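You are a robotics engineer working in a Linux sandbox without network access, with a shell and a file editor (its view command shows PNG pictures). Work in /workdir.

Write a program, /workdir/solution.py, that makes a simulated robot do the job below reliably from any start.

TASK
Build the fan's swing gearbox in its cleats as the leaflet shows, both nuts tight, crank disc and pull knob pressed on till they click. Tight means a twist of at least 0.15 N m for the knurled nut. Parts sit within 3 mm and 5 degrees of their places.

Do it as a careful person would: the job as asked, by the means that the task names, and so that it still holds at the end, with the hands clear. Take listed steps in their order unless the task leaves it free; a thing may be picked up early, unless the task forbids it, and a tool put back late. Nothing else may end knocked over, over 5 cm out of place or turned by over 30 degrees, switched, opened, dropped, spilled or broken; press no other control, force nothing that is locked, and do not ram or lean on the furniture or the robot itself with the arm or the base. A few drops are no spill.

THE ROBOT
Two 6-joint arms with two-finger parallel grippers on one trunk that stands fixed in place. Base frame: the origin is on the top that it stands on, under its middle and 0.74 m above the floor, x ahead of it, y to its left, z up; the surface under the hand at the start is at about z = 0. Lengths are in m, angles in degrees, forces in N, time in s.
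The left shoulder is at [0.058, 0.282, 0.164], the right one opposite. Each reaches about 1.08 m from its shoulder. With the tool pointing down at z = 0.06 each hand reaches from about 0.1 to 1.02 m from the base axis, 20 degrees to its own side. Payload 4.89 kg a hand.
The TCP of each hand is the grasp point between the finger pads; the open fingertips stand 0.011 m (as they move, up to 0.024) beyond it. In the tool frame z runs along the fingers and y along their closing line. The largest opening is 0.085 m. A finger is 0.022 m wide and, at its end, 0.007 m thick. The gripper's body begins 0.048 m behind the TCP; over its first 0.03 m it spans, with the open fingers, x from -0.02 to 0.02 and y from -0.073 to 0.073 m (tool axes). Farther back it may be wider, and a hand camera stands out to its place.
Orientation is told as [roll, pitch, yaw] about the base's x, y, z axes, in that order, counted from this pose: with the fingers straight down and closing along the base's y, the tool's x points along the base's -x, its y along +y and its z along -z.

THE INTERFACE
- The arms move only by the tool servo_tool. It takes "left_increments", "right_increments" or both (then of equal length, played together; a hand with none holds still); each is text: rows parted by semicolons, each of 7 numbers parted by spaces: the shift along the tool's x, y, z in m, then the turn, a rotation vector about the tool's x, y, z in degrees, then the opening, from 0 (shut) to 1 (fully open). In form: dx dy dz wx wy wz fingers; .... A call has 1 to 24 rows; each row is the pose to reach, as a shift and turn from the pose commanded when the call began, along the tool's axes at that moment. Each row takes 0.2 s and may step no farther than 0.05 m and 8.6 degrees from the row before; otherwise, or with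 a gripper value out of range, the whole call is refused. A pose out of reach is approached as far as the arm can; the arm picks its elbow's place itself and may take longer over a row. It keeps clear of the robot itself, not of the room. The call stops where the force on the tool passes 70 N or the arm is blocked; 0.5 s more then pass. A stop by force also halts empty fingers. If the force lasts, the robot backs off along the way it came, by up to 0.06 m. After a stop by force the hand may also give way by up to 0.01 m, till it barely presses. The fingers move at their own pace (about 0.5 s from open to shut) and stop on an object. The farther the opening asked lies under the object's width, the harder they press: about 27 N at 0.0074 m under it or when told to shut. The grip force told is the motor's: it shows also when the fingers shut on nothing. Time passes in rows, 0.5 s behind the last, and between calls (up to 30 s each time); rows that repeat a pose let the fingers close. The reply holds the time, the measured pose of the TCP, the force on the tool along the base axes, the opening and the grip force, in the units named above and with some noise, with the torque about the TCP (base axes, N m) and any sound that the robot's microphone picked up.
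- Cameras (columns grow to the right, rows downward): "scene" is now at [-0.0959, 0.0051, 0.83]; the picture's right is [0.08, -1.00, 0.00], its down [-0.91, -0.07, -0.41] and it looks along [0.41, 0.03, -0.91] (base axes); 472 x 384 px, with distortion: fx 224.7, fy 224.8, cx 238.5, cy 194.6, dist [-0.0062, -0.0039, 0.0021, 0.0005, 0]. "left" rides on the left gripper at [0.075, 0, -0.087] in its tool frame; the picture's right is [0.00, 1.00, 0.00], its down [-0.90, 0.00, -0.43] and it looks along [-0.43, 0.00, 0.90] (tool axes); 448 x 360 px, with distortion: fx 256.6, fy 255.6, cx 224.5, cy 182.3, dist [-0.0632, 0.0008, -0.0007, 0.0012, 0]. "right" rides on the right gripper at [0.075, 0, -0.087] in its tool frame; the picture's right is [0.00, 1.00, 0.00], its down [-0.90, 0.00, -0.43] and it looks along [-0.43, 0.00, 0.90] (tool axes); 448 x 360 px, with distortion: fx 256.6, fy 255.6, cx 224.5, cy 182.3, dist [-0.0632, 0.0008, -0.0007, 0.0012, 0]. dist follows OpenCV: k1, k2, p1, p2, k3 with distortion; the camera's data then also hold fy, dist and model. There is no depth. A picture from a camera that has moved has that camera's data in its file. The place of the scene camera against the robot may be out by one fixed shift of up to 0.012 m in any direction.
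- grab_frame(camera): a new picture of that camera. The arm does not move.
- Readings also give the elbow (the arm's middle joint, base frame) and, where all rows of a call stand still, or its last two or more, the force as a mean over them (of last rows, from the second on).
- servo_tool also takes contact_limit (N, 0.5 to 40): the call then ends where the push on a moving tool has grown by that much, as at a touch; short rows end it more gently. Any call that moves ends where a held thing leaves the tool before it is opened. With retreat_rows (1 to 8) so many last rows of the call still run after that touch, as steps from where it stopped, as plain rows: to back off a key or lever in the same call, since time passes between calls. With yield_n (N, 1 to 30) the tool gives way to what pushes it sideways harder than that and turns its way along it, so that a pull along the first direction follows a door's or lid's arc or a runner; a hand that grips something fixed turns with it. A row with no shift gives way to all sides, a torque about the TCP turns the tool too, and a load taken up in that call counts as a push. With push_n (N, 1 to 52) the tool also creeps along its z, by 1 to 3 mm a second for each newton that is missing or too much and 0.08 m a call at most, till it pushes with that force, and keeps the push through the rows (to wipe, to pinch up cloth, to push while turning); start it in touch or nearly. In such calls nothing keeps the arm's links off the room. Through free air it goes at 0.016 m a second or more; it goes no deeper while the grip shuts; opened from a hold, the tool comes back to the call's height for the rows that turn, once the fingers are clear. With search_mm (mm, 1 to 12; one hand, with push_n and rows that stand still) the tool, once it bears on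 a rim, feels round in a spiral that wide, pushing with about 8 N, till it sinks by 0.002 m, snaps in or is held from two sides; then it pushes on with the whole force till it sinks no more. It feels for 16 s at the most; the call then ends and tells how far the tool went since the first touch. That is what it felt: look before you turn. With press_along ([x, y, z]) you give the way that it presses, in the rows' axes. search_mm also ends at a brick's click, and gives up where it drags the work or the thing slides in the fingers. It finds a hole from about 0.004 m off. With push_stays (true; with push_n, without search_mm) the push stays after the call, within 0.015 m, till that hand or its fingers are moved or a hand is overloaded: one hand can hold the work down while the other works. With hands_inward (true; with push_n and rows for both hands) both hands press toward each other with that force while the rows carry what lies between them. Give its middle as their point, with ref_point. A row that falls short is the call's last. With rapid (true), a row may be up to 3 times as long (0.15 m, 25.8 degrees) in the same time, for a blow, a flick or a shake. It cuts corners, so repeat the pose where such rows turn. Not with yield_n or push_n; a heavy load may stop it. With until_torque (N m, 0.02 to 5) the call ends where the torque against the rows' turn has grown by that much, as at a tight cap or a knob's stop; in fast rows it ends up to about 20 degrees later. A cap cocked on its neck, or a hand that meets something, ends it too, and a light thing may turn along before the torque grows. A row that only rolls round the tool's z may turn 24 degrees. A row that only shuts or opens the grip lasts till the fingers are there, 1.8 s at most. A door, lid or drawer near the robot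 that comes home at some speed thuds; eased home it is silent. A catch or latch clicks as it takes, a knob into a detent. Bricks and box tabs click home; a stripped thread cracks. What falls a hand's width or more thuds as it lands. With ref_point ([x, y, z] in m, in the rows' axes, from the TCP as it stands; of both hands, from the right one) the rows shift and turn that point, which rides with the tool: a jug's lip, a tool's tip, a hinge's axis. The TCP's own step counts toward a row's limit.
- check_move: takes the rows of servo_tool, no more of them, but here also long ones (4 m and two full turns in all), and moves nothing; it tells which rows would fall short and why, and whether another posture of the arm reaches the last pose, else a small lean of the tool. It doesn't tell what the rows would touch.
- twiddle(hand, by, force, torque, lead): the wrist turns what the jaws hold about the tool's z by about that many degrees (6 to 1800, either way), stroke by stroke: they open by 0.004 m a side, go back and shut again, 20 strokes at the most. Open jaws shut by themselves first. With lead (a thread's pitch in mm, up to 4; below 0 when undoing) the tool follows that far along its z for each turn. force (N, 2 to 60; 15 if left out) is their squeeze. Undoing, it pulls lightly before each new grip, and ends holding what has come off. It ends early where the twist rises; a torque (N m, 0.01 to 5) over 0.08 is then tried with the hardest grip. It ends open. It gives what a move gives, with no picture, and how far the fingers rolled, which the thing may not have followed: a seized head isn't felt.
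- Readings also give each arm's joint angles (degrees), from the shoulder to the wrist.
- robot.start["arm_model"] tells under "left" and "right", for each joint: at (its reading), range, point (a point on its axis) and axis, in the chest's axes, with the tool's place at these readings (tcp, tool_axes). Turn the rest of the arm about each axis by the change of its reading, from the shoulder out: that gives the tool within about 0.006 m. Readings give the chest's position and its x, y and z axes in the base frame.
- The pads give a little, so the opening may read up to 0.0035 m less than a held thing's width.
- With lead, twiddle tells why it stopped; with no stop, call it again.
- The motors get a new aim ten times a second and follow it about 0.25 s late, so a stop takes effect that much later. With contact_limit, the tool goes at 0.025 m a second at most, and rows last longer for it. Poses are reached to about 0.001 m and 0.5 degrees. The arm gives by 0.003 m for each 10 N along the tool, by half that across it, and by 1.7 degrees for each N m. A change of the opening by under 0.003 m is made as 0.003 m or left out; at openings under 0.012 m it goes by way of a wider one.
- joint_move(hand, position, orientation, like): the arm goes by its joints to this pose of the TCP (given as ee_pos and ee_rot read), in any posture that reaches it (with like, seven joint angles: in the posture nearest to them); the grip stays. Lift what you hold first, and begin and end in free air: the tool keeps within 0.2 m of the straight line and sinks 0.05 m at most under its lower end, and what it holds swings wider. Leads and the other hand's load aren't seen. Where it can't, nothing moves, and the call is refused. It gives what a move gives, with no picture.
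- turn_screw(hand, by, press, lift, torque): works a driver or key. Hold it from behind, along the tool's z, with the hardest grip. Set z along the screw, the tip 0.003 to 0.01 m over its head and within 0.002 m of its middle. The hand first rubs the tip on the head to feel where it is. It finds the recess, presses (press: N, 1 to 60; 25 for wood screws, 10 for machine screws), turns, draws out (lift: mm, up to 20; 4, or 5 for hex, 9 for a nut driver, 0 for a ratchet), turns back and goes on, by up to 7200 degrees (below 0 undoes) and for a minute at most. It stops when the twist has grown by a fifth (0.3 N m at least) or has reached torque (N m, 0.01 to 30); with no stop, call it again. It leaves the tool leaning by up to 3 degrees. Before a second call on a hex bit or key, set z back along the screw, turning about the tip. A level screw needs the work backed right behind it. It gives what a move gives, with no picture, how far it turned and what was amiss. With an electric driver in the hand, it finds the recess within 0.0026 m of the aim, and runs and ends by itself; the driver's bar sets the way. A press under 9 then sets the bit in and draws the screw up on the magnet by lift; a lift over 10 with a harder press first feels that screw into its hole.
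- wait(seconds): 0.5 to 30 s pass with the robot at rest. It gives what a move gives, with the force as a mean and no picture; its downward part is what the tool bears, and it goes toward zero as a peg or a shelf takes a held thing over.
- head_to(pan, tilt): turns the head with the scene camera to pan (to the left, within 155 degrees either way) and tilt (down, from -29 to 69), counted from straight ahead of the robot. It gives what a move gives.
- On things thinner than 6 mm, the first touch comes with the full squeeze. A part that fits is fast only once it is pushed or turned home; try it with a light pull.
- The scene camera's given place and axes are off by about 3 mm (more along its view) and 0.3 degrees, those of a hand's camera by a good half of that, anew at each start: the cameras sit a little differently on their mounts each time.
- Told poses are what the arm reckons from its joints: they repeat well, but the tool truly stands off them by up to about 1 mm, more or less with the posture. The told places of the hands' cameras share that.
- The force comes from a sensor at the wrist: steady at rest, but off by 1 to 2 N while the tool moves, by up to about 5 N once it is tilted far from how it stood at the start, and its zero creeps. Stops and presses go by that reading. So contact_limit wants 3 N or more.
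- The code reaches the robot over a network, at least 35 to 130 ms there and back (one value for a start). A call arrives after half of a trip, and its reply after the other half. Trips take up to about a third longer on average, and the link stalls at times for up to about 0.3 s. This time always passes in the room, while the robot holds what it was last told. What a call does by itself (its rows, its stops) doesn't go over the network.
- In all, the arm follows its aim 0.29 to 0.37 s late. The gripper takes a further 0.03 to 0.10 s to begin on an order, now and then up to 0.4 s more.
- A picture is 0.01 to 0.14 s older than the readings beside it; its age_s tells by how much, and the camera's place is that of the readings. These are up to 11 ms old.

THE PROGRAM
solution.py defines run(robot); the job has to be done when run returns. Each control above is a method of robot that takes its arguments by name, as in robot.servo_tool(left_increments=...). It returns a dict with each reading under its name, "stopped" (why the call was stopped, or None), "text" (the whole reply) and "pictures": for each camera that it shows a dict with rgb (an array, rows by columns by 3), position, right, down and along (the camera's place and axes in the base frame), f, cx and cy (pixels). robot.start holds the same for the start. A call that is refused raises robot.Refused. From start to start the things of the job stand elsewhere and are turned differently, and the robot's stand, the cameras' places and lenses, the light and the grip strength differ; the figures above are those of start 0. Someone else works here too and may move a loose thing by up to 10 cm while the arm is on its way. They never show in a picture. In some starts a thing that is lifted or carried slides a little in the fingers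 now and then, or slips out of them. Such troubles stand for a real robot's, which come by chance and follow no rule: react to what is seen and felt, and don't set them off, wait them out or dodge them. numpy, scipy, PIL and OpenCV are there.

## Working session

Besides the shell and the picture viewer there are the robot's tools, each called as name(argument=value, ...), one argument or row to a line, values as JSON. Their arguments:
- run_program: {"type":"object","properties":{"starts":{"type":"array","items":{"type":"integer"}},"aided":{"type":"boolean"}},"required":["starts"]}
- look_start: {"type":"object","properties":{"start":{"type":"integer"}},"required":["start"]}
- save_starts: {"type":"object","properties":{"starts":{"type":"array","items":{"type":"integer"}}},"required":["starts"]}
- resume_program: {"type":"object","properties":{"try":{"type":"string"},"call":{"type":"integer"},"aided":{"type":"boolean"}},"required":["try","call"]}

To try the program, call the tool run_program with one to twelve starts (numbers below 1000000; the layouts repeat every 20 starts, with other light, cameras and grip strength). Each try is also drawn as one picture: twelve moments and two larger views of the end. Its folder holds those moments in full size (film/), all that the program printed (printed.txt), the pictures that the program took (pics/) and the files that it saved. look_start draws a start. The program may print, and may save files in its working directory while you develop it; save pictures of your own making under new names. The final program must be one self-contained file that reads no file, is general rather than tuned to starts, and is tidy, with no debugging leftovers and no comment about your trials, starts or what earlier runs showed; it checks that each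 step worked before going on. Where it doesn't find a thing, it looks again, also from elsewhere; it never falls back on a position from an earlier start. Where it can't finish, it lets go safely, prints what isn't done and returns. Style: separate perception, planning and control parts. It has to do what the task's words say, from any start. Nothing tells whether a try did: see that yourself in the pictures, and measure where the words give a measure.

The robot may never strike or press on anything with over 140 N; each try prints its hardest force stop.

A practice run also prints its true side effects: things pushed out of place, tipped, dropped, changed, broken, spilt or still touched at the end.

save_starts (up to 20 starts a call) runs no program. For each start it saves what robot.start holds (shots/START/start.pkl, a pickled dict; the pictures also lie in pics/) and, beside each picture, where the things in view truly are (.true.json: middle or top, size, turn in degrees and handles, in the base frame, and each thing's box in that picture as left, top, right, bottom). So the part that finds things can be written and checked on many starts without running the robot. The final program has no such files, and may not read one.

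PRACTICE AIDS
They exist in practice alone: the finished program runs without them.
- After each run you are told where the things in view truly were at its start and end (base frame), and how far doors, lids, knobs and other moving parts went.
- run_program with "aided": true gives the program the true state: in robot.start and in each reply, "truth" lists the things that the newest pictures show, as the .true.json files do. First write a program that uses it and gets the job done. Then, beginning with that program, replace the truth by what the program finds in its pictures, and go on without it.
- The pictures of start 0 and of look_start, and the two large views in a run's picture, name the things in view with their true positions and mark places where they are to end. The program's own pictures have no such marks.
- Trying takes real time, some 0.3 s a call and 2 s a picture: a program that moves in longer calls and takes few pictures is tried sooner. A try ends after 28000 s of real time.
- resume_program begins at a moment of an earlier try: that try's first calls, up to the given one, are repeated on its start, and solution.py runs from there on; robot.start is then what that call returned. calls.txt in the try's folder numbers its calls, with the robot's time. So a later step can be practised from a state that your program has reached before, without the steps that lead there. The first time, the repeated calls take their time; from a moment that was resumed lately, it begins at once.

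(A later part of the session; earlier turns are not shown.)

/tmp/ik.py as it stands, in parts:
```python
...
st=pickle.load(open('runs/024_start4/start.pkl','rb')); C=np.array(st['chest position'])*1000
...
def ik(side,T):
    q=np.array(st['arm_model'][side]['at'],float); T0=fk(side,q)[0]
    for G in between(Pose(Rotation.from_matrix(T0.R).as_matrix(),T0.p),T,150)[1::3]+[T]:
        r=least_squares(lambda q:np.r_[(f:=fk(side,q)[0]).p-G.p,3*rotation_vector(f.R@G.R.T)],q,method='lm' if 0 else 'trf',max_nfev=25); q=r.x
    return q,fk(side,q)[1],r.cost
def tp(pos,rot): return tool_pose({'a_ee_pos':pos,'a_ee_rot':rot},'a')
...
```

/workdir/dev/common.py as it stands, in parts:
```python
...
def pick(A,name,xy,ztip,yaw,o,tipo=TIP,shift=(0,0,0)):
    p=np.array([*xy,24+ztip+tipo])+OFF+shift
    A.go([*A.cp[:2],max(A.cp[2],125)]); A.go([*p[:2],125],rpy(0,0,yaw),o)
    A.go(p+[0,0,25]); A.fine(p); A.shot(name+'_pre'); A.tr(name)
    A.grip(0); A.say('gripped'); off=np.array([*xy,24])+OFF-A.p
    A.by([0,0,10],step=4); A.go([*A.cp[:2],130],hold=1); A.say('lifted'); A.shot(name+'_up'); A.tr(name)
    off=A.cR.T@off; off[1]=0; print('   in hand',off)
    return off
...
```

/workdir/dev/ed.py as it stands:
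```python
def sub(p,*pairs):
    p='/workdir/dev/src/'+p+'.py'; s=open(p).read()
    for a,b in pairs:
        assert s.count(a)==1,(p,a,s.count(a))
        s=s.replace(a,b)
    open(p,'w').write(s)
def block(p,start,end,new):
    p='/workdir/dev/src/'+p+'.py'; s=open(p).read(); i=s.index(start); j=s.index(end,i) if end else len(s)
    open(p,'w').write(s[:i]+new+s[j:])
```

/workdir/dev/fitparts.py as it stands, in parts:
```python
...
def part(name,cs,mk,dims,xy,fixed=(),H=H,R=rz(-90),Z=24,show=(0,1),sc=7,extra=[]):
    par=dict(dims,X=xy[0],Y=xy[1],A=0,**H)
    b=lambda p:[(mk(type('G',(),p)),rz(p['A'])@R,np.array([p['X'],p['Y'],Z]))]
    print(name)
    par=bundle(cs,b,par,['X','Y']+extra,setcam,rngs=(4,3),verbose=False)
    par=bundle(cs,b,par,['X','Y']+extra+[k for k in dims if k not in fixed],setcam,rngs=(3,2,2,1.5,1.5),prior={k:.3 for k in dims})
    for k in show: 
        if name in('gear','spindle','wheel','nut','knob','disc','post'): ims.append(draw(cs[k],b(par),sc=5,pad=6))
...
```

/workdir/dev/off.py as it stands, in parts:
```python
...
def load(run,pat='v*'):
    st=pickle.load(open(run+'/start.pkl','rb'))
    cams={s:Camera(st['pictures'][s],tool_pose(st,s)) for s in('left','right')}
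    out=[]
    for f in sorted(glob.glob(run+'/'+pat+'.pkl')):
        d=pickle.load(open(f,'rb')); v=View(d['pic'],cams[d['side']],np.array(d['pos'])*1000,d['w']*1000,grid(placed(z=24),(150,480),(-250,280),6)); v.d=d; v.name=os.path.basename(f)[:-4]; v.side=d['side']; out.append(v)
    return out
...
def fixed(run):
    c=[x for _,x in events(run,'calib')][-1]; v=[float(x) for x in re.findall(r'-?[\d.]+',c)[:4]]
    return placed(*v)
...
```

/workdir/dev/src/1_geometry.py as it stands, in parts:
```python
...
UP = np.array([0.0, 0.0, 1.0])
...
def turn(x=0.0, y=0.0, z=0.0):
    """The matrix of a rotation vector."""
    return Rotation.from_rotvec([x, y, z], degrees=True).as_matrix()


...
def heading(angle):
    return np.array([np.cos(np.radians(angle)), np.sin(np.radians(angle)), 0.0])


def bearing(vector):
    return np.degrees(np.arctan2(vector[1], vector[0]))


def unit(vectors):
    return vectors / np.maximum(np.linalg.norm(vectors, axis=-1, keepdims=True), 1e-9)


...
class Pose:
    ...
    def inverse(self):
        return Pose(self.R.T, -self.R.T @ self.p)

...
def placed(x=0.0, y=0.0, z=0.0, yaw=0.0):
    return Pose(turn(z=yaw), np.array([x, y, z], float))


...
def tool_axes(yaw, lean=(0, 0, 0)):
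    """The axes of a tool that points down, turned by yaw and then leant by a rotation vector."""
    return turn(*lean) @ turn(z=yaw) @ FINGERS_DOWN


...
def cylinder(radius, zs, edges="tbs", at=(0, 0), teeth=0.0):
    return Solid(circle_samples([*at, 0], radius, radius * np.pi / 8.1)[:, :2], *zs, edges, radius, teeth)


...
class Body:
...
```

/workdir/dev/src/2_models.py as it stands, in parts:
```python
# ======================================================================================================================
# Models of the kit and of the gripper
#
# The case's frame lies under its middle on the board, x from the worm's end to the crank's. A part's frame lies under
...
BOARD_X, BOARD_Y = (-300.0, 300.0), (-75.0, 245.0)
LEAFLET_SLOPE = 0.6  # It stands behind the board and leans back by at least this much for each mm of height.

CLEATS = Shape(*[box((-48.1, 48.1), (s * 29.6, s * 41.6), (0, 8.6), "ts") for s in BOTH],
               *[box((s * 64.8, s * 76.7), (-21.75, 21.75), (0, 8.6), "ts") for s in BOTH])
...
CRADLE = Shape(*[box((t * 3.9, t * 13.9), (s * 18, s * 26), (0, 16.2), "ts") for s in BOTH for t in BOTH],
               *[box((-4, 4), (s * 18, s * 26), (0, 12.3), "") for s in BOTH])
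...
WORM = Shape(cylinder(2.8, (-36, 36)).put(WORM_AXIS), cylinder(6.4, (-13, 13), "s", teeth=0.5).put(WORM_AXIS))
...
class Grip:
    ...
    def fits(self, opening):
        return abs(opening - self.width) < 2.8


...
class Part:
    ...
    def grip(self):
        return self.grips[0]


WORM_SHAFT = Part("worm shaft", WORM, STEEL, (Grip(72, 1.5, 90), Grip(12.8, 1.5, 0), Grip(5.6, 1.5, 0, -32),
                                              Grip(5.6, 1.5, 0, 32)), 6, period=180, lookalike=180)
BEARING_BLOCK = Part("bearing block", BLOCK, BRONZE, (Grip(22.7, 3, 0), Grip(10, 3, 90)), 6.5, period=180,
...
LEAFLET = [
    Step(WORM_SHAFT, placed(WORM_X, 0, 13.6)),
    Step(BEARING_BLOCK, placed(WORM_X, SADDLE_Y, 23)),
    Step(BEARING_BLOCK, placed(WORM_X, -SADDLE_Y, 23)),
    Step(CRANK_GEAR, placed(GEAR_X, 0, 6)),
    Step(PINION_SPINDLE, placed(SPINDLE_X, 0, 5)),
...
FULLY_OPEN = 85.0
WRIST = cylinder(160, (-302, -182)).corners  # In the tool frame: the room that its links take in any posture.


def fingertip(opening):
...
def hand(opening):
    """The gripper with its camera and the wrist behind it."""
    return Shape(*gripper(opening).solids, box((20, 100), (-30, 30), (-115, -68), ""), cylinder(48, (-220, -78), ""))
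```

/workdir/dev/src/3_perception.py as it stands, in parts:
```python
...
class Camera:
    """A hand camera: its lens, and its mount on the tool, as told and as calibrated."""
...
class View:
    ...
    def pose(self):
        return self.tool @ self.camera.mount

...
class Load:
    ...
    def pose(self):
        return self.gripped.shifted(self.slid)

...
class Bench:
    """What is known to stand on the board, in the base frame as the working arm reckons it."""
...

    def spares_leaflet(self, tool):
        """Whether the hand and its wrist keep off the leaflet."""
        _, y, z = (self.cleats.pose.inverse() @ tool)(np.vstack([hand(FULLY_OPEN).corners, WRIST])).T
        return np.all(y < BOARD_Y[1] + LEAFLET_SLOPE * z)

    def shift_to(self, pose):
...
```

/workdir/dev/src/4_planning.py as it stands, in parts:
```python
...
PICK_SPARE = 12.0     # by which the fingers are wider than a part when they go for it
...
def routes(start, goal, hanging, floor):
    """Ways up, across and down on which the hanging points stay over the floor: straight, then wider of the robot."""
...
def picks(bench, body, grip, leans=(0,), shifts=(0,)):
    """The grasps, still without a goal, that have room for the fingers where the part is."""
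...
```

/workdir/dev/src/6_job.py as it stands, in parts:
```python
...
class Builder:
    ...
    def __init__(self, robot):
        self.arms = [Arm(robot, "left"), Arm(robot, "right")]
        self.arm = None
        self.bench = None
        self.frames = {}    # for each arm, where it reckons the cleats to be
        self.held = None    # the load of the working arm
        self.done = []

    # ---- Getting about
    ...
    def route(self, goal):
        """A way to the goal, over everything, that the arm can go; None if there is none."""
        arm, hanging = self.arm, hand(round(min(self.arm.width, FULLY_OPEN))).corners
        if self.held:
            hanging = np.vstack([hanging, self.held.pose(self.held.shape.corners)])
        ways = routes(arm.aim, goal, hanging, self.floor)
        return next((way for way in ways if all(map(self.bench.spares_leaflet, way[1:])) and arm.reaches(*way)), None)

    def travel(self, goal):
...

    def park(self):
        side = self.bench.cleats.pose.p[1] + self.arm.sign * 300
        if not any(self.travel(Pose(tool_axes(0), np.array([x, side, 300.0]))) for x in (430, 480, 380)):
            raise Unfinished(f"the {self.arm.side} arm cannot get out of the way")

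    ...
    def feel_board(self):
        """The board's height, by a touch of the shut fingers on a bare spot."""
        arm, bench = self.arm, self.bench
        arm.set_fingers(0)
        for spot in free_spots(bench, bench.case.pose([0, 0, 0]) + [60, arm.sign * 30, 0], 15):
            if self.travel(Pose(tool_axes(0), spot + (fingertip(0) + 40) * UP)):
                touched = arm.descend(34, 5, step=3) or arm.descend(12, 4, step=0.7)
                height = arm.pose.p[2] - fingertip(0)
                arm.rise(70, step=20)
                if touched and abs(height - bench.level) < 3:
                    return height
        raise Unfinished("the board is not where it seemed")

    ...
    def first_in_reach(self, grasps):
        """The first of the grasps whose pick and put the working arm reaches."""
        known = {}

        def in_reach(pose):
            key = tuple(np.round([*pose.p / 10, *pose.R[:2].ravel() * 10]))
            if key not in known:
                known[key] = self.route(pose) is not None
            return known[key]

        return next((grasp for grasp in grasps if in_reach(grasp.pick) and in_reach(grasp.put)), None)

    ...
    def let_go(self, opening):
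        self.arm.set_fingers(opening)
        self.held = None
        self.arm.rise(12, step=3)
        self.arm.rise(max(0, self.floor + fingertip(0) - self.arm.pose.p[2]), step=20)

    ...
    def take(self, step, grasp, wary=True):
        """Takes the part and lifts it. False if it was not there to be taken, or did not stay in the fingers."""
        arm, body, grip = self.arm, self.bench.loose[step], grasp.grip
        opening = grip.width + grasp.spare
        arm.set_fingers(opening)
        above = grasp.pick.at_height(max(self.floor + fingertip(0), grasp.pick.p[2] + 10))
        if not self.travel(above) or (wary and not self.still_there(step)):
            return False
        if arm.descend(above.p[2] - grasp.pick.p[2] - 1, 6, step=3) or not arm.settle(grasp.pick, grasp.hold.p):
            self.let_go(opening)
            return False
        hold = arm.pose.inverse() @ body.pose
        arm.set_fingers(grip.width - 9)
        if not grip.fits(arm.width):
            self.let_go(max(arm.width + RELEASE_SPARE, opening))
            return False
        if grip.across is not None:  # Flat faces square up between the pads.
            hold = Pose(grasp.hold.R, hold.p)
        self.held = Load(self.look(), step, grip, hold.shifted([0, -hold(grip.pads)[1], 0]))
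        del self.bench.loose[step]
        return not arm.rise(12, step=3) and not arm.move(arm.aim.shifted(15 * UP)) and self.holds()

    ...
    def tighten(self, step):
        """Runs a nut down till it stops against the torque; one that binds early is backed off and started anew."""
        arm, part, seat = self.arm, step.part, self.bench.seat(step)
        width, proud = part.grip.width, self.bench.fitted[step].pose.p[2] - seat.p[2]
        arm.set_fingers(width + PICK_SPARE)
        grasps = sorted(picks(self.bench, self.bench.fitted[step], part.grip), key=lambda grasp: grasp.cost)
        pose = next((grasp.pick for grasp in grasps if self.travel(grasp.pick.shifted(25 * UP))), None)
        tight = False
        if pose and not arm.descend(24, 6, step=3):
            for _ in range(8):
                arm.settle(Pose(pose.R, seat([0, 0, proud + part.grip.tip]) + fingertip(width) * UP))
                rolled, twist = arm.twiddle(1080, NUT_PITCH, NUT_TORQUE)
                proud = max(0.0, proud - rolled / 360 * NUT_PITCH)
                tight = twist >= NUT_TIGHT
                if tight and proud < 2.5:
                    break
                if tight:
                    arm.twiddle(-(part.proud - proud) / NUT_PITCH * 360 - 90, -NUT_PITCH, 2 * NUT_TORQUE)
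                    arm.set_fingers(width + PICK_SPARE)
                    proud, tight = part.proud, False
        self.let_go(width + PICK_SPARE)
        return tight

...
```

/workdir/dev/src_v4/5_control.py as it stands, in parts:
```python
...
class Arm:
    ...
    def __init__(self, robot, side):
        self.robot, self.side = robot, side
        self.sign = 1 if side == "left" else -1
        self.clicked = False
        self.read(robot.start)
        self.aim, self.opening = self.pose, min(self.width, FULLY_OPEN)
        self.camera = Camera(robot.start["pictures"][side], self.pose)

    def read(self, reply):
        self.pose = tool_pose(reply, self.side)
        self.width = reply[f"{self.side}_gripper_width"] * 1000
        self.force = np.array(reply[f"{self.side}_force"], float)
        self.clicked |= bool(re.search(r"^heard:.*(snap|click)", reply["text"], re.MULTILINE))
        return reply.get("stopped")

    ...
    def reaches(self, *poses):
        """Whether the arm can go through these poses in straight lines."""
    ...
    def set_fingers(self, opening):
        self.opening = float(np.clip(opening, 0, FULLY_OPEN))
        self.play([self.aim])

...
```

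View /tmp/a.png

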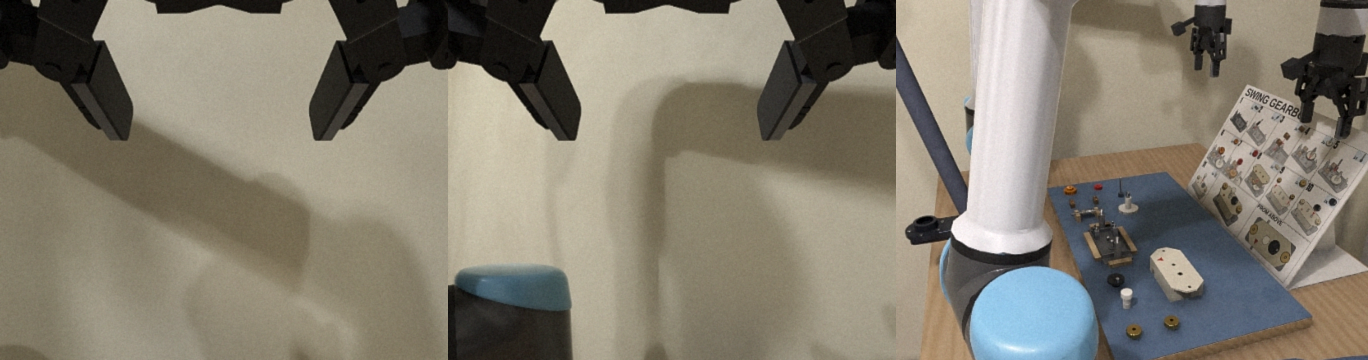

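```bash
cd /workdir && python - <<'E'
exec(open('dev/ed.py').read())
sub('2_models',
("# Models of the kit and of the gripper\n","# Models of the kit, the workplace and the robot\n"),
("for each mm of height.\n","for each mm of height.\nWALL_X = -635.0      # Beyond the worm's end of the board.\n"),
("Grip(5.6, 1.5, 0, -32)","Grip(5.6, 4.3, 0, -32)"),("Grip(5.6, 1.5, 0, 32)","Grip(5.6, 4.3, 0, 32)"),
("in any posture.\n","in any posture.\nELBOW_RADIUS = 70.0\n"),
('''cylinder(48, (-220, -78), ""))

''','''cylinder(48, (-220, -78), ""))


class Linkage:
    """The lengths of an arm's links, which tell where its elbow goes."""

    def __init__(self, model, chest):
        points, axes = 1000 * np.array(model["point"]), np.array(model["axis"])
        self.shoulder = points[0] + chest
        self.offset = (points[5] - points[0]) @ unit(np.cross(UP, points[4] - points[3]))
        self.upper, self.fore = (np.linalg.norm(np.cross(points[b] - points[a], axes[1])) for a, b in ((1, 3), (3, 4)))
        self.wrist = abs((points[6] - points[5]) @ axes[5])
        self.hand = abs((1000 * np.array(model["tcp"]) - points[5]) @ axes[6])

    def elbow(self, tool):
        centre = tool([0, 0, -self.hand]) - self.shoulder
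        out = heading(bearing(centre) - np.degrees(np.arcsin(np.clip(self.offset / np.hypot(*centre[:2]), -1, 1))))
        end = centre - self.wrist * unit(np.cross(tool.R[:, 2], np.cross(UP, out)))
        span = np.hypot(end @ out, end[2])
        bend = np.arccos(np.clip((self.upper ** 2 + span ** 2 - self.fore ** 2) / (2 * self.upper * span), -1, 1))
        rise = np.arctan2(end[2], end @ out) + bend
        return self.shoulder + self.upper * (np.cos(rise) * out + np.sin(rise) * UP)

'''))
sub('3_perception',
('''    def spares_leaflet(self, tool):
        """Whether the hand and its wrist keep off the leaflet."""
        _, y, z = (self.cleats.pose.inverse() @ tool)(np.vstack([hand(FULLY_OPEN).corners, WRIST])).T
        return np.all(y < BOARD_Y[1] + LEAFLET_SLOPE * z)
''','''    def has_room(self, tool, elbow):
        """Whether the hand and its wrist keep off the leaflet, and the elbow off the wall."""
        local = self.cleats.pose.inverse()
        _, y, z = (local @ tool)(np.vstack([hand(FULLY_OPEN).corners, WRIST])).T
        return np.all(y < BOARD_Y[1] + LEAFLET_SLOPE * z) and local(elbow)[0] > WALL_X + ELBOW_RADIUS
'''))
sub('5_control',
('''        self.camera = Camera(''','''        self.links = Linkage(robot.start["arm_model"][side], 1000 * np.array(robot.start["chest position"]))
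        self.camera = Camera('''))
sub('6_job',
('''        ways = routes(arm.aim, goal, hanging, self.floor)
        return next((way for way in ways if all(map(self.bench.spares_leaflet, way[1:])) and arm.reaches(*way)), None)
''','''        for way in routes(arm.aim, goal, hanging, self.floor):
            if all(self.bench.has_room(pose, arm.links.elbow(pose)) for pose in way[1:]) and arm.reaches(*way):
                return way
        return None
'''),
('''    def park(self):
''','''    def open_to(self, opening):
        """Sets the empty fingers, high enough for their tips, which come forward as they close."""
        too_low = self.floor - self.arm.aim(hand(round(opening)).corners)[:, 2].min()
        if too_low > 2:
            self.arm.rise(too_low, step=20)
        self.arm.set_fingers(opening)

    def park(self):
'''),
("        arm.set_fingers(0)\n        for spot","        self.open_to(0)\n        for spot"),
("        arm.set_fingers(opening)\n        above","        self.open_to(opening)\n        above"),
("        arm.set_fingers(width + PICK_SPARE)\n        grasps","        self.open_to(width + PICK_SPARE)\n        grasps"),
("        arm.set_fingers(0)\n        if self.travel","        self.open_to(0)\n        if self.travel"),
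("        self.done = []\n","        self.missed = []    # the tool poses at which a part could not be gripped\n        self.done = []\n"),
('''the working arm reaches."""
        known = {}
''','''the working arm reaches. Those that have missed come last."""
        known = {}

        def misses(grasp):
            return sum(shift < 4 and angle < 12 for shift, angle in map(grasp.pick.off, self.missed))
'''),
("        return next((grasp for grasp in grasps if in_reach(grasp.pick) and in_reach(grasp.put)), None)",
 "        grasps = sorted(grasps, key=misses)\n        return next((grasp for grasp in grasps if in_reach(grasp.pick) and in_reach(grasp.put)), None)"),
('''grasp.hold.p):
            self.let_go(opening)
''','''grasp.hold.p):
            self.missed.append(grasp.pick)
            self.let_go(opening)
'''),
('''        if not grip.fits(arm.width):
            self.let_go(max''','''        if not grip.fits(arm.width):
            self.missed.append(grasp.pick)
            self.let_go(max'''))
E
cat > /tmp/ik2.py <<'E'
__name__='x'
exec(open('/tmp/ik.py').read())
L={s:Linkage(st['arm_model'][s],C) for s in('left','right')}
for s in L: print(vars(L[s]))
for side,pos,rot in(('left',[0.201,0.1502,0.1126],[-6.0,-17.8,19.3]),('right',[.157,-.234,.1],[0,0,-50]),('right',[.3,-.2,.1],[30,40,50]),('left',[.3,.2,.1],[-40,-30,50])):
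    print(L[side].elbow(tp(pos,rot)),ik(side,tp(pos,rot))[1][3])
print('board y -35: limit',-35+565)
for x,y in((207,150),(217,220),(227,85),(262,150),(185,150),(185,220),(185,85)): print(x,y,[round(L['left'].elbow(Pose(tool_axes(0),np.array([x,y,z])))[1]) for z in(45,100,130,160)])
print('board y 15: limit',580)
for x,y in((157,200),(167,270),(177,135),(212,200)): print(x,y,[round(L['left'].elbow(Pose(tool_axes(0),np.array([x,y,z])))[1]) for z in(45,100,130,160)])
for run in('runs/020_start4','runs/021_start5','runs/021_start3','runs/021_start2','runs/024_start6','runs/024_start3'):
    if not os.path.exists(run): continue
    D=[d for d in (pickle.load(open(f,'rb')) for f in sorted(glob.glob(run+'/v*.pkl'))) if d['side']=='left']; fx=fixed(run)
    E=sorted((round(L['left'].elbow(tp(d['pos'],d['rot']))[1]-fx.p[1]),d['pos'],d['rot']) for d in D); print(run,E[-1],[e[0] for e in E[-8:]])
fx=placed(242,-35,24,-90); b=Bench(fx); b.cradle=Body(CRADLE,fx@placed(-120,-15,0)); s0=LEAFLET[0]
for w in(Body(WORM,Pose(turn(z=42.4)@turn(x=-7.4),np.array([238.8,61.5,25.8]))),Body(WORM,placed(244,52,24,68))):
    b.loose[s0]=w; print([(g.grip.width,g.grip.y,round(g.cost,1)) for grip in s0.part.grips for g in picks(b,w,grip,(0,-15,15,-25,25),(0,-4,4,-7,7))])
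E
python /tmp/ik2.py
```

```text
{'shoulder': array([ 60.1, 420. , 163.9]), 'offset': np.float64(-134.06161318874868), 'upper': np.float64(425.0934038797868), 'fore': np.float64(391.9885422517321), 'wrist': np.float64(99.96843999999994), 'hand': np.float64(242.05056)}
{'shoulder': array([  60.1, -420. ,  163.9]), 'offset': np.float64(134.05859475388294), 'upper': np.float64(425.072813877555), 'fore': np.float64(391.9741677403882), 'wrist': np.float64(100.04390000000004), 'hand': np.float64(242.039)}
[-52.93 545.41 554.03] [-58.02 540.68 554.06]
[-231.42 -542.24  448.08] [-234.05 -535.72  448.24]
[ 150.29 -396.97  578.66] [ 148.64 -390.09  578.63]
[134.99 376.23 580.05] [131.35 370.12 580.05]
board y -35: limit 530
207 150 [468, 506, 520, 530]
217 220 [479, 500, 507, 511]
227 85 [420, 459, 476, 489]
262 150 [441, 472, 484, 494]
185 150 [481, 521, 535, 546]
185 220 [504, 526, 532, 536]
185 85 [434, 478, 496, 510]
board y 15: limit 580
157 200 [528, 558, 567, 572]
167 270 [467, 469, 470, 470]
177 135 [475, 518, 534, 545]
212 200 [483, 510, 519, 525]
runs/020_start4 (546, [0.2067, 0.1497, 0.1084], [-0.3, 0.0, -0.1]) [535, 535, 536, 538, 538, 538, 541, 546]
runs/021_start5 (547, [0.1562, 0.2002, 0.1096], [0.0, 0.2, -0.2]) [501, 510, 516, 533, 542, 542, 543, 547]
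runs/021_start2 (503, [0.2074, 0.2007, 0.1097], [0.2, -0.3, -0.4]) [471, 476, 477, 491, 498, 498, 499, 503]
runs/024_start6 (545, [0.2075, 0.15, 0.1092], [0.0, 0.1, 0.1]) [535, 535, 535, 538, 538, 539, 541, 545]
runs/024_start3 (546, [0.1566, 0.2012, 0.1091], [0.0, 0.0, -0.1]) [501, 508, 517, 534, 542, 542, 542, 546]
[]
[(5.6, -32, np.float64(9.0)), (5.6, -32, np.float64(9.7)), (5.6, 32, np.float64(8.0))]
```

```bash
cd /workdir; wc -l dev/src/*; cat dev/build.sh; cat dev/src/1_geometry.py dev/src/2_models.py
```

```text
  293 dev/src/1_geometry.py
  185 dev/src/2_models.py
  504 dev/src/3_perception.py
  166 dev/src/4_planning.py
  102 dev/src/5_control.py
  434 dev/src/6_job.py
 1684 total
cd /workdir; if [ "$1" = clean ]; then cat dev/src/*.py > solution.py; else cat dev/src/*.py dev/wrap.py > solution.py; fi; python -m py_compile solution.py && (python -m pyflakes solution.py 2>/dev/null | head -5; true)
"""Builds the fan's swing gearbox in its cleats.

The hand cameras find the case and the loose parts by matching models of their shapes. Each part is taken, measured
in the fingers, lowered onto its seat by touch and checked before the next one is fetched.

Lengths are in mm, angles in degrees and forces in N; only the calls to the robot use metres.
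"""
import copy
import itertools
import re
from dataclasses import dataclass, replace
from functools import cached_property, lru_cache

import cv2
import numpy as np
from scipy.spatial.transform import Rotation


class Unfinished(Exception):
    """The job cannot go on; the message tells why."""


# ======================================================================================================================
# Geometry
# ======================================================================================================================

UP = np.array([0.0, 0.0, 1.0])
FINGERS_DOWN = np.diag([-1.0, 1.0, -1.0])


def turn(x=0.0, y=0.0, z=0.0):
    """The matrix of a rotation vector."""
    return Rotation.from_rotvec([x, y, z], degrees=True).as_matrix()


def rotation_vector(matrix):
    return Rotation.from_matrix(matrix).as_rotvec(degrees=True)


def wrapped(angle, period=360.0):
    return (angle + period / 2) % period - period / 2


def heading(angle):
    return np.array([np.cos(np.radians(angle)), np.sin(np.radians(angle)), 0.0])


def bearing(vector):
    return np.degrees(np.arctan2(vector[1], vector[0]))


def unit(vectors):
    return vectors / np.maximum(np.linalg.norm(vectors, axis=-1, keepdims=True), 1e-9)


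def lean_and_yaw(matrix):
    """Splits a rotation into a turn about z and, after it, a lean about a level axis."""
    axis = np.cross(UP, matrix[:, 2])
    lean = unit(axis + [1e-12, 0, 0]) * np.degrees(np.arctan2(np.linalg.norm(axis), matrix[2, 2]))
    return lean, bearing(turn(*lean).T @ matrix[:, 0])


@dataclass(frozen=True, eq=False)
class Pose:
    R: np.ndarray
    p: np.ndarray

    def __matmul__(self, other):
        return Pose(self.R @ other.R, self(other.p))

    def __call__(self, points):
        return np.asarray(points) @ self.R.T + self.p

    def inverse(self):
        return Pose(self.R.T, -self.R.T @ self.p)

    def shifted(self, offset):
        return Pose(self.R, self.p + offset)

    def at_height(self, z):
        return Pose(self.R, np.array([*self.p[:2], z]))

    def off(self, other):
        """By what shift and what angle it differs from another pose."""
        return np.linalg.norm(self.p - other.p), np.linalg.norm(rotation_vector(self.R @ other.R.T))

    @property
    def yaw(self):
        return lean_and_yaw(self.R)[1]

    @property
    def tilt(self):
        return np.degrees(np.arccos(np.clip(self.R[2, 2], -1, 1)))

    @property
    def upright(self):
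        return self.tilt < 15


def placed(x=0.0, y=0.0, z=0.0, yaw=0.0):
    return Pose(turn(z=yaw), np.array([x, y, z], float))


def turned_about(point, matrix):
    """The motion that turns things about a point."""
    return Pose(matrix, point - matrix @ point)


def tool_axes(yaw, lean=(0, 0, 0)):
    """The axes of a tool that points down, turned by yaw and then leant by a rotation vector."""
    return turn(*lean) @ turn(z=yaw) @ FINGERS_DOWN


def tool_yaw(pose):
    return lean_and_yaw(pose.R @ FINGERS_DOWN)[1]


def gap(a, b):
    """The level distance of two points."""
    return float(np.hypot(*(a[:2] - b[:2])))


def line_samples(a, b, spacing=1.5):
    """Points along a line, short of its ends, each with the line's direction."""
    a, b = np.asarray(a, float), np.asarray(b, float)
    count = max(1, int(np.linalg.norm(b - a) / spacing))
    return np.hstack([a + np.outer((np.arange(count) + 1) / (count + 1), b - a), np.tile(unit(b - a), (count, 1))])


def circle_samples(centre, radius, spacing=1.5):
    angles = np.linspace(0, 2 * np.pi, max(12, int(2 * np.pi * radius / spacing)), endpoint=False)
    outward = np.column_stack([np.cos(angles), np.sin(angles), 0 * angles])
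    return np.hstack([centre + radius * outward, np.cross(UP, outward)])


class Solid:
    """A convex outline drawn up from z0 to z1.

    `edges` names those that show in a picture: t(op), b(ottom), s(ides); `teeth` tells by how much they stray in and
    out. An edge sample is a point, a direction and that figure. A solid of no height is a mark on a face.
    """

    def __init__(self, outline, z0, z1, edges="tbs", radius=None, teeth=0.0):
        outline = np.asarray(outline, float)
        low, high = (np.column_stack([outline, np.full(len(outline), z)]) for z in (z0, z1))
        normals = np.vstack([unit(np.cross(np.roll(low, -1, 0) - low, UP)), UP, -UP])
        self.planes = np.column_stack([normals, np.sum(normals * np.vstack([low, high[0], low[0]]), axis=1)])
        self.corners = np.vstack([low, high])
        self.filled, self.teeth = z1 > z0, teeth
        self.barrel = (low.mean(0), high.mean(0), radius) if radius and "s" in edges else None
        rims = [rim for rim, letter in ((high, "t"), (low, "b")) if letter in edges]
        if radius:
            samples = [circle_samples(rim.mean(0), radius) for rim in rims]
        else:
            samples = [line_samples(a, b) for rim in rims for a, b in zip(rim, np.roll(rim, -1, 0))]
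            samples += [line_samples(a, b) for a, b in zip(low, high) if "s" in edges]
        self.edges = self.stack(samples)

    def stack(self, samples):
        return np.insert(np.vstack([np.empty((0, 6)), *samples]), 6, self.teeth, axis=1)

    def put(self, pose):
        """Moves the solid within its shape's frame."""
        normals = self.planes[:, :3] @ pose.R.T
        self.planes = np.column_stack([normals, self.planes[:, 3] + normals @ pose.p])
        self.corners = pose(self.corners)
        self.edges = np.hstack([pose(self.edges[:, :3]), self.edges[:, 3:6] @ pose.R.T, self.edges[:, 6:]])
        if self.barrel:
            self.barrel = (pose(self.barrel[0]), pose(self.barrel[1]), self.barrel[2])
        return self

    def silhouette(self, eye):
        """Edge samples along the two lines where a round side turns away from the eye."""
        low, high, radius = self.barrel
        axis = unit(high - low)
        toward = eye - low - axis * (axis @ (eye - low))
        cos = min(1.0, radius / max(np.linalg.norm(toward), 1e-9))
        along, across = unit(toward) * cos, np.cross(axis, unit(toward)) * np.sqrt(1 - cos ** 2)
        return self.stack([line_samples(low + radius * out, high + radius * out)
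                           for out in (along + across, along - across)])


def box(xs, ys, zs, edges="tbs"):
    (x0, x1), (y0, y1) = sorted(xs), sorted(ys)
    return Solid([(x0, y0), (x1, y0), (x1, y1), (x0, y1)], *sorted(zs), edges)


def cylinder(radius, zs, edges="tbs", at=(0, 0), teeth=0.0):
    return Solid(circle_samples([*at, 0], radius, radius * np.pi / 8.1)[:, :2], *zs, edges, radius, teeth)


def hole(radius, z, at=(0, 0)):
    return cylinder(radius, (z, z), "t", at)


class Shape:
    """A union of convex solids."""

    def __init__(self, *solids):
        self.solids = [solid for solid in solids if solid.filled]
        self.edges = np.vstack([solid.edges for solid in solids])
        self.planes = np.vstack([solid.planes for solid in self.solids])
        self.firsts = np.cumsum([0] + [len(solid.planes) for solid in self.solids[:-1]])
        self.corners = np.vstack([solid.corners for solid in self.solids])
        self.centre = (self.corners.min(0) + self.corners.max(0)) / 2
        self.radius = np.linalg.norm(self.corners - self.centre, axis=1).max()
        self.bulk = np.ptp(self.corners, axis=0).prod()

    def distance(self, points):
        """About how far each point lies outside the shape; below zero inside it."""
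        beyond = points @ self.planes[:, :3].T - self.planes[:, 3]
        return np.maximum.reduceat(beyond, self.firsts, axis=1).min(axis=1)

    def hides(self, eye, points, grown=-0.15):
        """Which points the shape hides from the eye."""
        beyond = points @ self.planes[:, :3].T - self.planes[:, 3] - grown
        rate = (eye - points) @ self.planes[:, :3].T
        crossing = -beyond / np.where(np.abs(rate) < 1e-9, 1e-9, rate)
        enter = np.maximum.reduceat(np.where(rate <= -1e-9, crossing, 0.0), self.firsts, axis=1)
        leave = np.minimum.reduceat(np.where(rate > -1e-9, crossing, 1.0), self.firsts, axis=1)
        return (leave > enter).any(axis=1)

    def outline(self, eye):
        """The edge samples that the eye sees."""
        samples = np.vstack([self.edges] + [solid.silhouette(eye) for solid in self.solids if solid.barrel])
        return samples[~self.hides(eye, samples[:, :3])]

    def layer(self, nearest, farthest, count):
        """Evenly strewn points that lie between two distances outside the shape."""
        low, high = self.corners.min(0) - max(farthest, 0), self.corners.max(0) + max(farthest, 0)
        points = low + (high - low) * (np.outer(np.arange(1, 20000), [0.81917251, 0.67104361, 0.54970048]) % 1)
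        distance = self.distance(points)
        return points[(distance >= nearest) & (distance <= farthest)][:count]

    def resting(self, matrix):
        """The pose in which it lies on the plane z = 0, so turned, with its middle over the origin."""
        return Pose(matrix, -np.array([*(matrix @ self.centre)[:2], (self.corners @ matrix[2]).min()]))

    @cached_property
    def core(self):
        return self.layer(-np.inf, -1.2, 50)

    @cached_property
    def shell(self):
        return self.layer(2.5, 5.0, 200)

    @cached_property
    def skin(self):
        return np.vstack([self.corners, self.edges[:, :3], self.layer(-0.5, 0.0, int(12 * self.radius))])


@dataclass(eq=False)
class Body:
    shape: Shape
    pose: Pose

    @property
    def centre(self):
        return self.pose(self.shape.centre)

    @property
    def top(self):
        return self.pose(self.shape.corners)[:, 2].max()

    @property
    def bottom(self):
        return self.pose(self.shape.corners)[:, 2].min()

    @property
    def core(self):
        return self.pose(self.shape.core)

    def distance(self, points):
        return self.shape.distance(self.pose.inverse()(points))

    def overlaps(self, others):
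        return any(np.mean(other.distance(self.core) < 0) > 0.15 for other in others if other is not self)

    def surroundings(self):
        """Points close beside the body, neither over nor under it."""
        points = self.pose(self.shape.shell)
        below = np.column_stack([points[:, :2], np.full(len(points), self.bottom - 5)])
        return points[~self.hides(self.centre + 1e5 * UP, below, 2.0) & (points[:, 2] > self.bottom)][:60]

    def hides(self, eye, points, grown=-0.15):
        rays = unit(points - eye)
        near = np.linalg.norm(np.cross(rays, self.centre - eye), axis=1) < self.shape.radius + max(grown, 0)
        if near.any():
            local = self.pose.inverse()
            near[near] = self.shape.hides(local(eye), local(points[near]), grown)
        return near


# ======================================================================================================================
# Models of the kit, the workplace and the robot
#
# The case's frame lies under its middle on the board, x from the worm's end to the crank's. A part's frame lies under
# its middle, with the axes that it has when it is fitted.
# ======================================================================================================================

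BOTH = (-1, 1)
WORM_X, SPINDLE_X, GEAR_X, STUD_X, SADDLE_Y, PIN_X = -31.5, -10.0, 18.0, 55.0, 19.0, 7.5
BOARD_X, BOARD_Y = (-300.0, 300.0), (-75.0, 245.0)
LEAFLET_SLOPE = 0.6  # It stands behind the board and leans back by at least this much for each mm of height.
WALL_X = -635.0      # Beyond the worm's end of the board.

CLEATS = Shape(*[box((-48.1, 48.1), (s * 29.6, s * 41.6), (0, 8.6), "ts") for s in BOTH],
               *[box((s * 64.8, s * 76.7), (-21.75, 21.75), (0, 8.6), "ts") for s in BOTH])
CASE = Shape(
    Solid([(64, -24), (64, 24), (59, 29), (-59, 29), (-64, 24), (-64, -24), (-59, -29), (59, -29)], 0, 3.8, "t"),
    *[box((-47.1, 47.1), (s * 26.5, s * 29), (3.8, 11.8), "t") for s in BOTH],
    *[box((s * 44.6, s * 47.1), (-26.5, 26.5), (3.8, 11.8), "t") for s in BOTH],
    *[cylinder(6.5, (3.8, 39), at=(s * STUD_X, 0)) for s in BOTH],
    *[cylinder(2.5, (39, 51), "s", (s * STUD_X, 0)) for s in BOTH],
    *[box((WORM_X - 10.9, WORM_X + 10.9), (s * 14.6, s * 23.4), (3.8, 17), "bs") for s in BOTH],
    *[box((WORM_X + t * 3.4, WORM_X + t * 10.9), (s * 14.6, s * 23.4), (17, 23), "t") for s in BOTH for t in BOTH],
    *[cylinder(1.5, (23, 29.5), "s", (WORM_X + t * PIN_X, s * SADDLE_Y)) for s in BOTH for t in BOTH],
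    cylinder(5.5, (3.8, 5), "t", (SPINDLE_X, 0)), cylinder(2, (5, 13), "s", (SPINDLE_X, 0)),
    cylinder(7.3, (3.8, 6), "t", (GEAR_X, 0)), cylinder(2.5, (6, 22), "s", (GEAR_X, 0)))
CRADLE = Shape(*[box((t * 3.9, t * 13.9), (s * 18, s * 26), (0, 16.2), "ts") for s in BOTH for t in BOTH],
               *[box((-4, 4), (s * 18, s * 26), (0, 12.3), "") for s in BOTH])

WORM_AXIS = Pose(turn(x=-90), np.array([0, 0, 6.4]))
WORM = Shape(cylinder(2.8, (-36, 36)).put(WORM_AXIS), cylinder(6.4, (-13, 13), "s", teeth=0.5).put(WORM_AXIS))
BLOCK = Shape(box((-11.6, 11.6), (-5.1, 5.1), (0, 11), "tb"),
              *[hole(1.75, z, (s * PIN_X, 0)) for s in BOTH for z in (0, 11)])
GEAR = Shape(cylinder(22.7, (0, 6), "t", teeth=0.7), cylinder(7, (6, 32.6)), cylinder(3.9, (32.6, 44)))
SPINDLE = Shape(cylinder(6.6, (0, 11), "ts", teeth=0.8), cylinder(3, (11, 50.5), "s"), cylinder(2.4, (50.5, 51), "t"))
WHEEL = Shape(cylinder(14.3, (0, 9.3), "ts", teeth=0.6), cylinder(8, (9.3, 15)), hole(3.05, 15))
RING = Shape(cylinder(10, (2, 8)), cylinder(8, (0, 2), ""), hole(3.05, 8))
COVER = Shape(
    Solid([(64.1, -9.1), (64.1, 9.1), (47.1, 29.1), (-47.1, 29.1), (-64.1, 9.1), (-64.1, -9.1), (-47.1, -29.1),
           (47.1, -29.1)], 27, 29.8, "t"),
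    box((-47, 47), (-29, 29), (0, 27), "bs"),
    *[hole(radius, 29.8, (x, 0)) for x, radius in ((-STUD_X, 2.8), (STUD_X, 2.8), (SPINDLE_X, 3.3), (GEAR_X, 4.35))],
    Solid([(WORM_X, -22.7), (WORM_X + 5.2, -11.8), (WORM_X - 5.2, -11.8)], 29.8, 29.8, "t"))
NUT = Shape(cylinder(11, (4.3, 13), teeth=0.3), cylinder(6, (0, 4.3), ""), hole(2.5, 13))
DISC = Shape(cylinder(15, (10, 13.6)), cylinder(7.2, (0, 10), "bs"), cylinder(2.6, (13.6, 21.2), "ts", (10.6, 0)))
KNOB = Shape(cylinder(9.45, (22, 29.8)), cylinder(6.3, (0, 22), "bs"))


# Colours against the board's blue, in logarithms: red over green, yellow over blue, and the range of brightness.
# Polished metal may also glare white.
BLUE = (80, 105, 135)
GLARE = (0.16, 0.26, 0.6, 2.0)
WOOD = ((0.30, 0.57, -0.7, 0.9),)
STEEL = ((0.14, 0.22, -0.8, 2.0),)
BRONZE = ((0.41, 0.75, -0.9, 1.0), GLARE)
BRASS = ((0.32, 0.85, -0.6, 1.3), (0.22, 0.55, 0.5, 2.0), GLARE)
CREAM = ((0.19, 0.37, -0.2, 2.0),)
WHITE = ((0.18, 0.31, -0.1, 2.0),)
ORANGE = ((0.61, 1.38, -0.7, 0.7),)
RED = ((1.14, 0.83, -0.9, 0.5),)
BLACK = ((0.16, 0.26, -2.0, -0.2), (0.17, 0.22, -0.2, 0.4))
PALE = (STEEL, CREAM, WHITE)  # These hardly stand out from the case and its cover.


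@dataclass(frozen=True)
class Grip:
    width: float            # between the pads
    tip: float              # of the fingertips over the part's foot
    across: float = None    # the direction in which the fingers must close, if it matters
    y: float = 0.0          # where it lies along a part that is longer than a pad

    @property
    def pads(self):
        """The point of the part that lies between the pads."""
        return np.array([0, self.y, self.tip + 4])

    def fits(self, opening):
        return abs(opening - self.width) < 2.8


@dataclass(frozen=True, eq=False)
class Part:
    """A kind of part: how it looks, how it is held and how it goes on."""
    name: str
    shape: Shape
    colour: tuple
    grips: tuple            # it is fitted by the first; the others serve to move it about
    lead: float = 0.0       # over its seat where it first meets what guides it
    push: float = 11.0      # that it takes without sliding in the fingers
    proud: float = 0.0      # over its seat where it rests before it is fastened
    fastening: str = ""     # "thread" or "snap"
    period: float = 0.0     # the turn that leaves it the same; none for a round part
    lookalike: float = 0.0  # the turn that leaves its outline much the same
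    topples: tuple = ()     # the turns about x and y by which it can come to lie otherwise than upright

    @property
    def grip(self):
        return self.grips[0]


WORM_SHAFT = Part("worm shaft", WORM, STEEL, (Grip(72, 1.5, 90), Grip(12.8, 1.5, 0), Grip(5.6, 4.3, 0, -32),
                                              Grip(5.6, 4.3, 0, 32)), 6, period=180, lookalike=180)
BEARING_BLOCK = Part("bearing block", BLOCK, BRONZE, (Grip(22.7, 3, 0), Grip(10, 3, 90)), 6.5, period=180,
                     lookalike=180, topples=((90, 0), (0, 90)))
CRANK_GEAR = Part("large crank gear", GEAR, CREAM, (Grip(14, 18),), 16, topples=((0, 116.5),))
PINION_SPINDLE = Part("pinion spindle", SPINDLE, STEEL, (Grip(6, 34), Grip(6, 20)), 8, push=8, topples=((0, 95.5),))
WORM_WHEEL = Part("worm wheel", WHEEL, ORANGE, (Grip(16, 10.5), Grip(29, 2)), 41, topples=((0, 90),))
CLUTCH_RING = Part("clutch ring", RING, RED, (Grip(19.8, 1.8),), 26, topples=((0, 90),))
GEARBOX_COVER = Part("cover", COVER, CREAM, (Grip(58, 14, 90),), 27, period=360, lookalike=180, topples=((90, 0),))
KNURLED_NUT = Part("knurled nut", NUT, BRASS, (Grip(22.7, 4),), 9, proud=5, fastening="thread",
                   topples=((0, 38.5), (0, 90), (0, 180)))
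CRANK_DISC = Part("crank disc", DISC, BLACK, (Grip(29.4, 7),), 9, proud=1.3, fastening="snap", period=360,
                  lookalike=15, topples=((0, -50.5), (0, -161.7)))
PULL_KNOB = Part("pull knob", KNOB, WHITE, (Grip(18.9, 20),), 10, proud=1.3, fastening="snap",
                 topples=((0, 81.5), (0, 180)))
WORM_CRADLE = Part("cradle", CRADLE, WOOD, (), period=180, lookalike=180)


@dataclass(frozen=True, eq=False)
class Step:
    part: Part
    seat: Pose


LEAFLET = [
    Step(WORM_SHAFT, placed(WORM_X, 0, 13.6)),
    Step(BEARING_BLOCK, placed(WORM_X, SADDLE_Y, 23)),
    Step(BEARING_BLOCK, placed(WORM_X, -SADDLE_Y, 23)),
    Step(CRANK_GEAR, placed(GEAR_X, 0, 6)),
    Step(PINION_SPINDLE, placed(SPINDLE_X, 0, 5)),
    Step(WORM_WHEEL, placed(SPINDLE_X, 0, 15)),
    Step(CLUTCH_RING, placed(SPINDLE_X, 0, 30)),
    Step(GEARBOX_COVER, placed(0, 0, 12)),
    Step(KNURLED_NUT, placed(STUD_X, 0, 42)),
    Step(KNURLED_NUT, placed(-STUD_X, 0, 42)),
    Step(CRANK_DISC, placed(GEAR_X, 0, 42)),
    Step(PULL_KNOB, placed(SPINDLE_X, 0, 46)),
]
FULLY_OPEN = 85.0
WRIST = cylinder(160, (-302, -182)).corners  # In the tool frame: the room that its links take in any posture.
ELBOW_RADIUS = 70.0


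def fingertip(opening):
    """How far the fingertips stand beyond the TCP; they come forward as they close."""
    return np.sqrt(57.15 ** 2 - (opening / 2 - 5.5) ** 2) - 33.0


def gripper(opening):
    """The gripper in its tool frame, a little larger than it is: fingers, links and body."""
    tip, inner = fingertip(opening), opening / 2
    fingers = [box((-11, 11), (s * inner, s * (inner + thick)), (tip - length, tip - back), "")
               for s in BOTH for thick, back, length in ((7.5, 0, 38), (14, 4, 38))]
    links = [box((-18, 18), (s * inner, s * (inner + 30)), (tip - 60, tip - 34), "") for s in BOTH]
    links += [box((-20, 20), (s * max(inner - 18, min(inner, 6)), s * 73), (-60, tip - 46), "") for s in BOTH]
    return Shape(*fingers, *links, box((-24, 24), (-73, 73), (-78, -48), ""))


@lru_cache(maxsize=None)
def hand(opening):
    """The gripper with its camera and the wrist behind it."""
    return Shape(*gripper(opening).solids, box((20, 100), (-30, 30), (-115, -68), ""), cylinder(48, (-220, -78), ""))


class Linkage:
    """The lengths of an arm's links, which tell where its elbow goes."""

    def __init__(self, model, chest):
        points, axes = 1000 * np.array(model["point"]), np.array(model["axis"])
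        self.shoulder = points[0] + chest
        self.offset = (points[5] - points[0]) @ unit(np.cross(UP, points[4] - points[3]))
        self.upper, self.fore = (np.linalg.norm(np.cross(points[b] - points[a], axes[1])) for a, b in ((1, 3), (3, 4)))
        self.wrist = abs((points[6] - points[5]) @ axes[5])
        self.hand = abs((1000 * np.array(model["tcp"]) - points[5]) @ axes[6])

    def elbow(self, tool):
        centre = tool([0, 0, -self.hand]) - self.shoulder
        out = heading(bearing(centre) - np.degrees(np.arcsin(np.clip(self.offset / np.hypot(*centre[:2]), -1, 1))))
        end = centre - self.wrist * unit(np.cross(tool.R[:, 2], np.cross(UP, out)))
        span = np.hypot(end @ out, end[2])
        bend = np.arccos(np.clip((self.upper ** 2 + span ** 2 - self.fore ** 2) / (2 * self.upper * span), -1, 1))
        rise = np.arctan2(end[2], end @ out) + bend
        return self.shoulder + self.upper * (np.cos(rise) * out + np.sin(rise) * UP)
```

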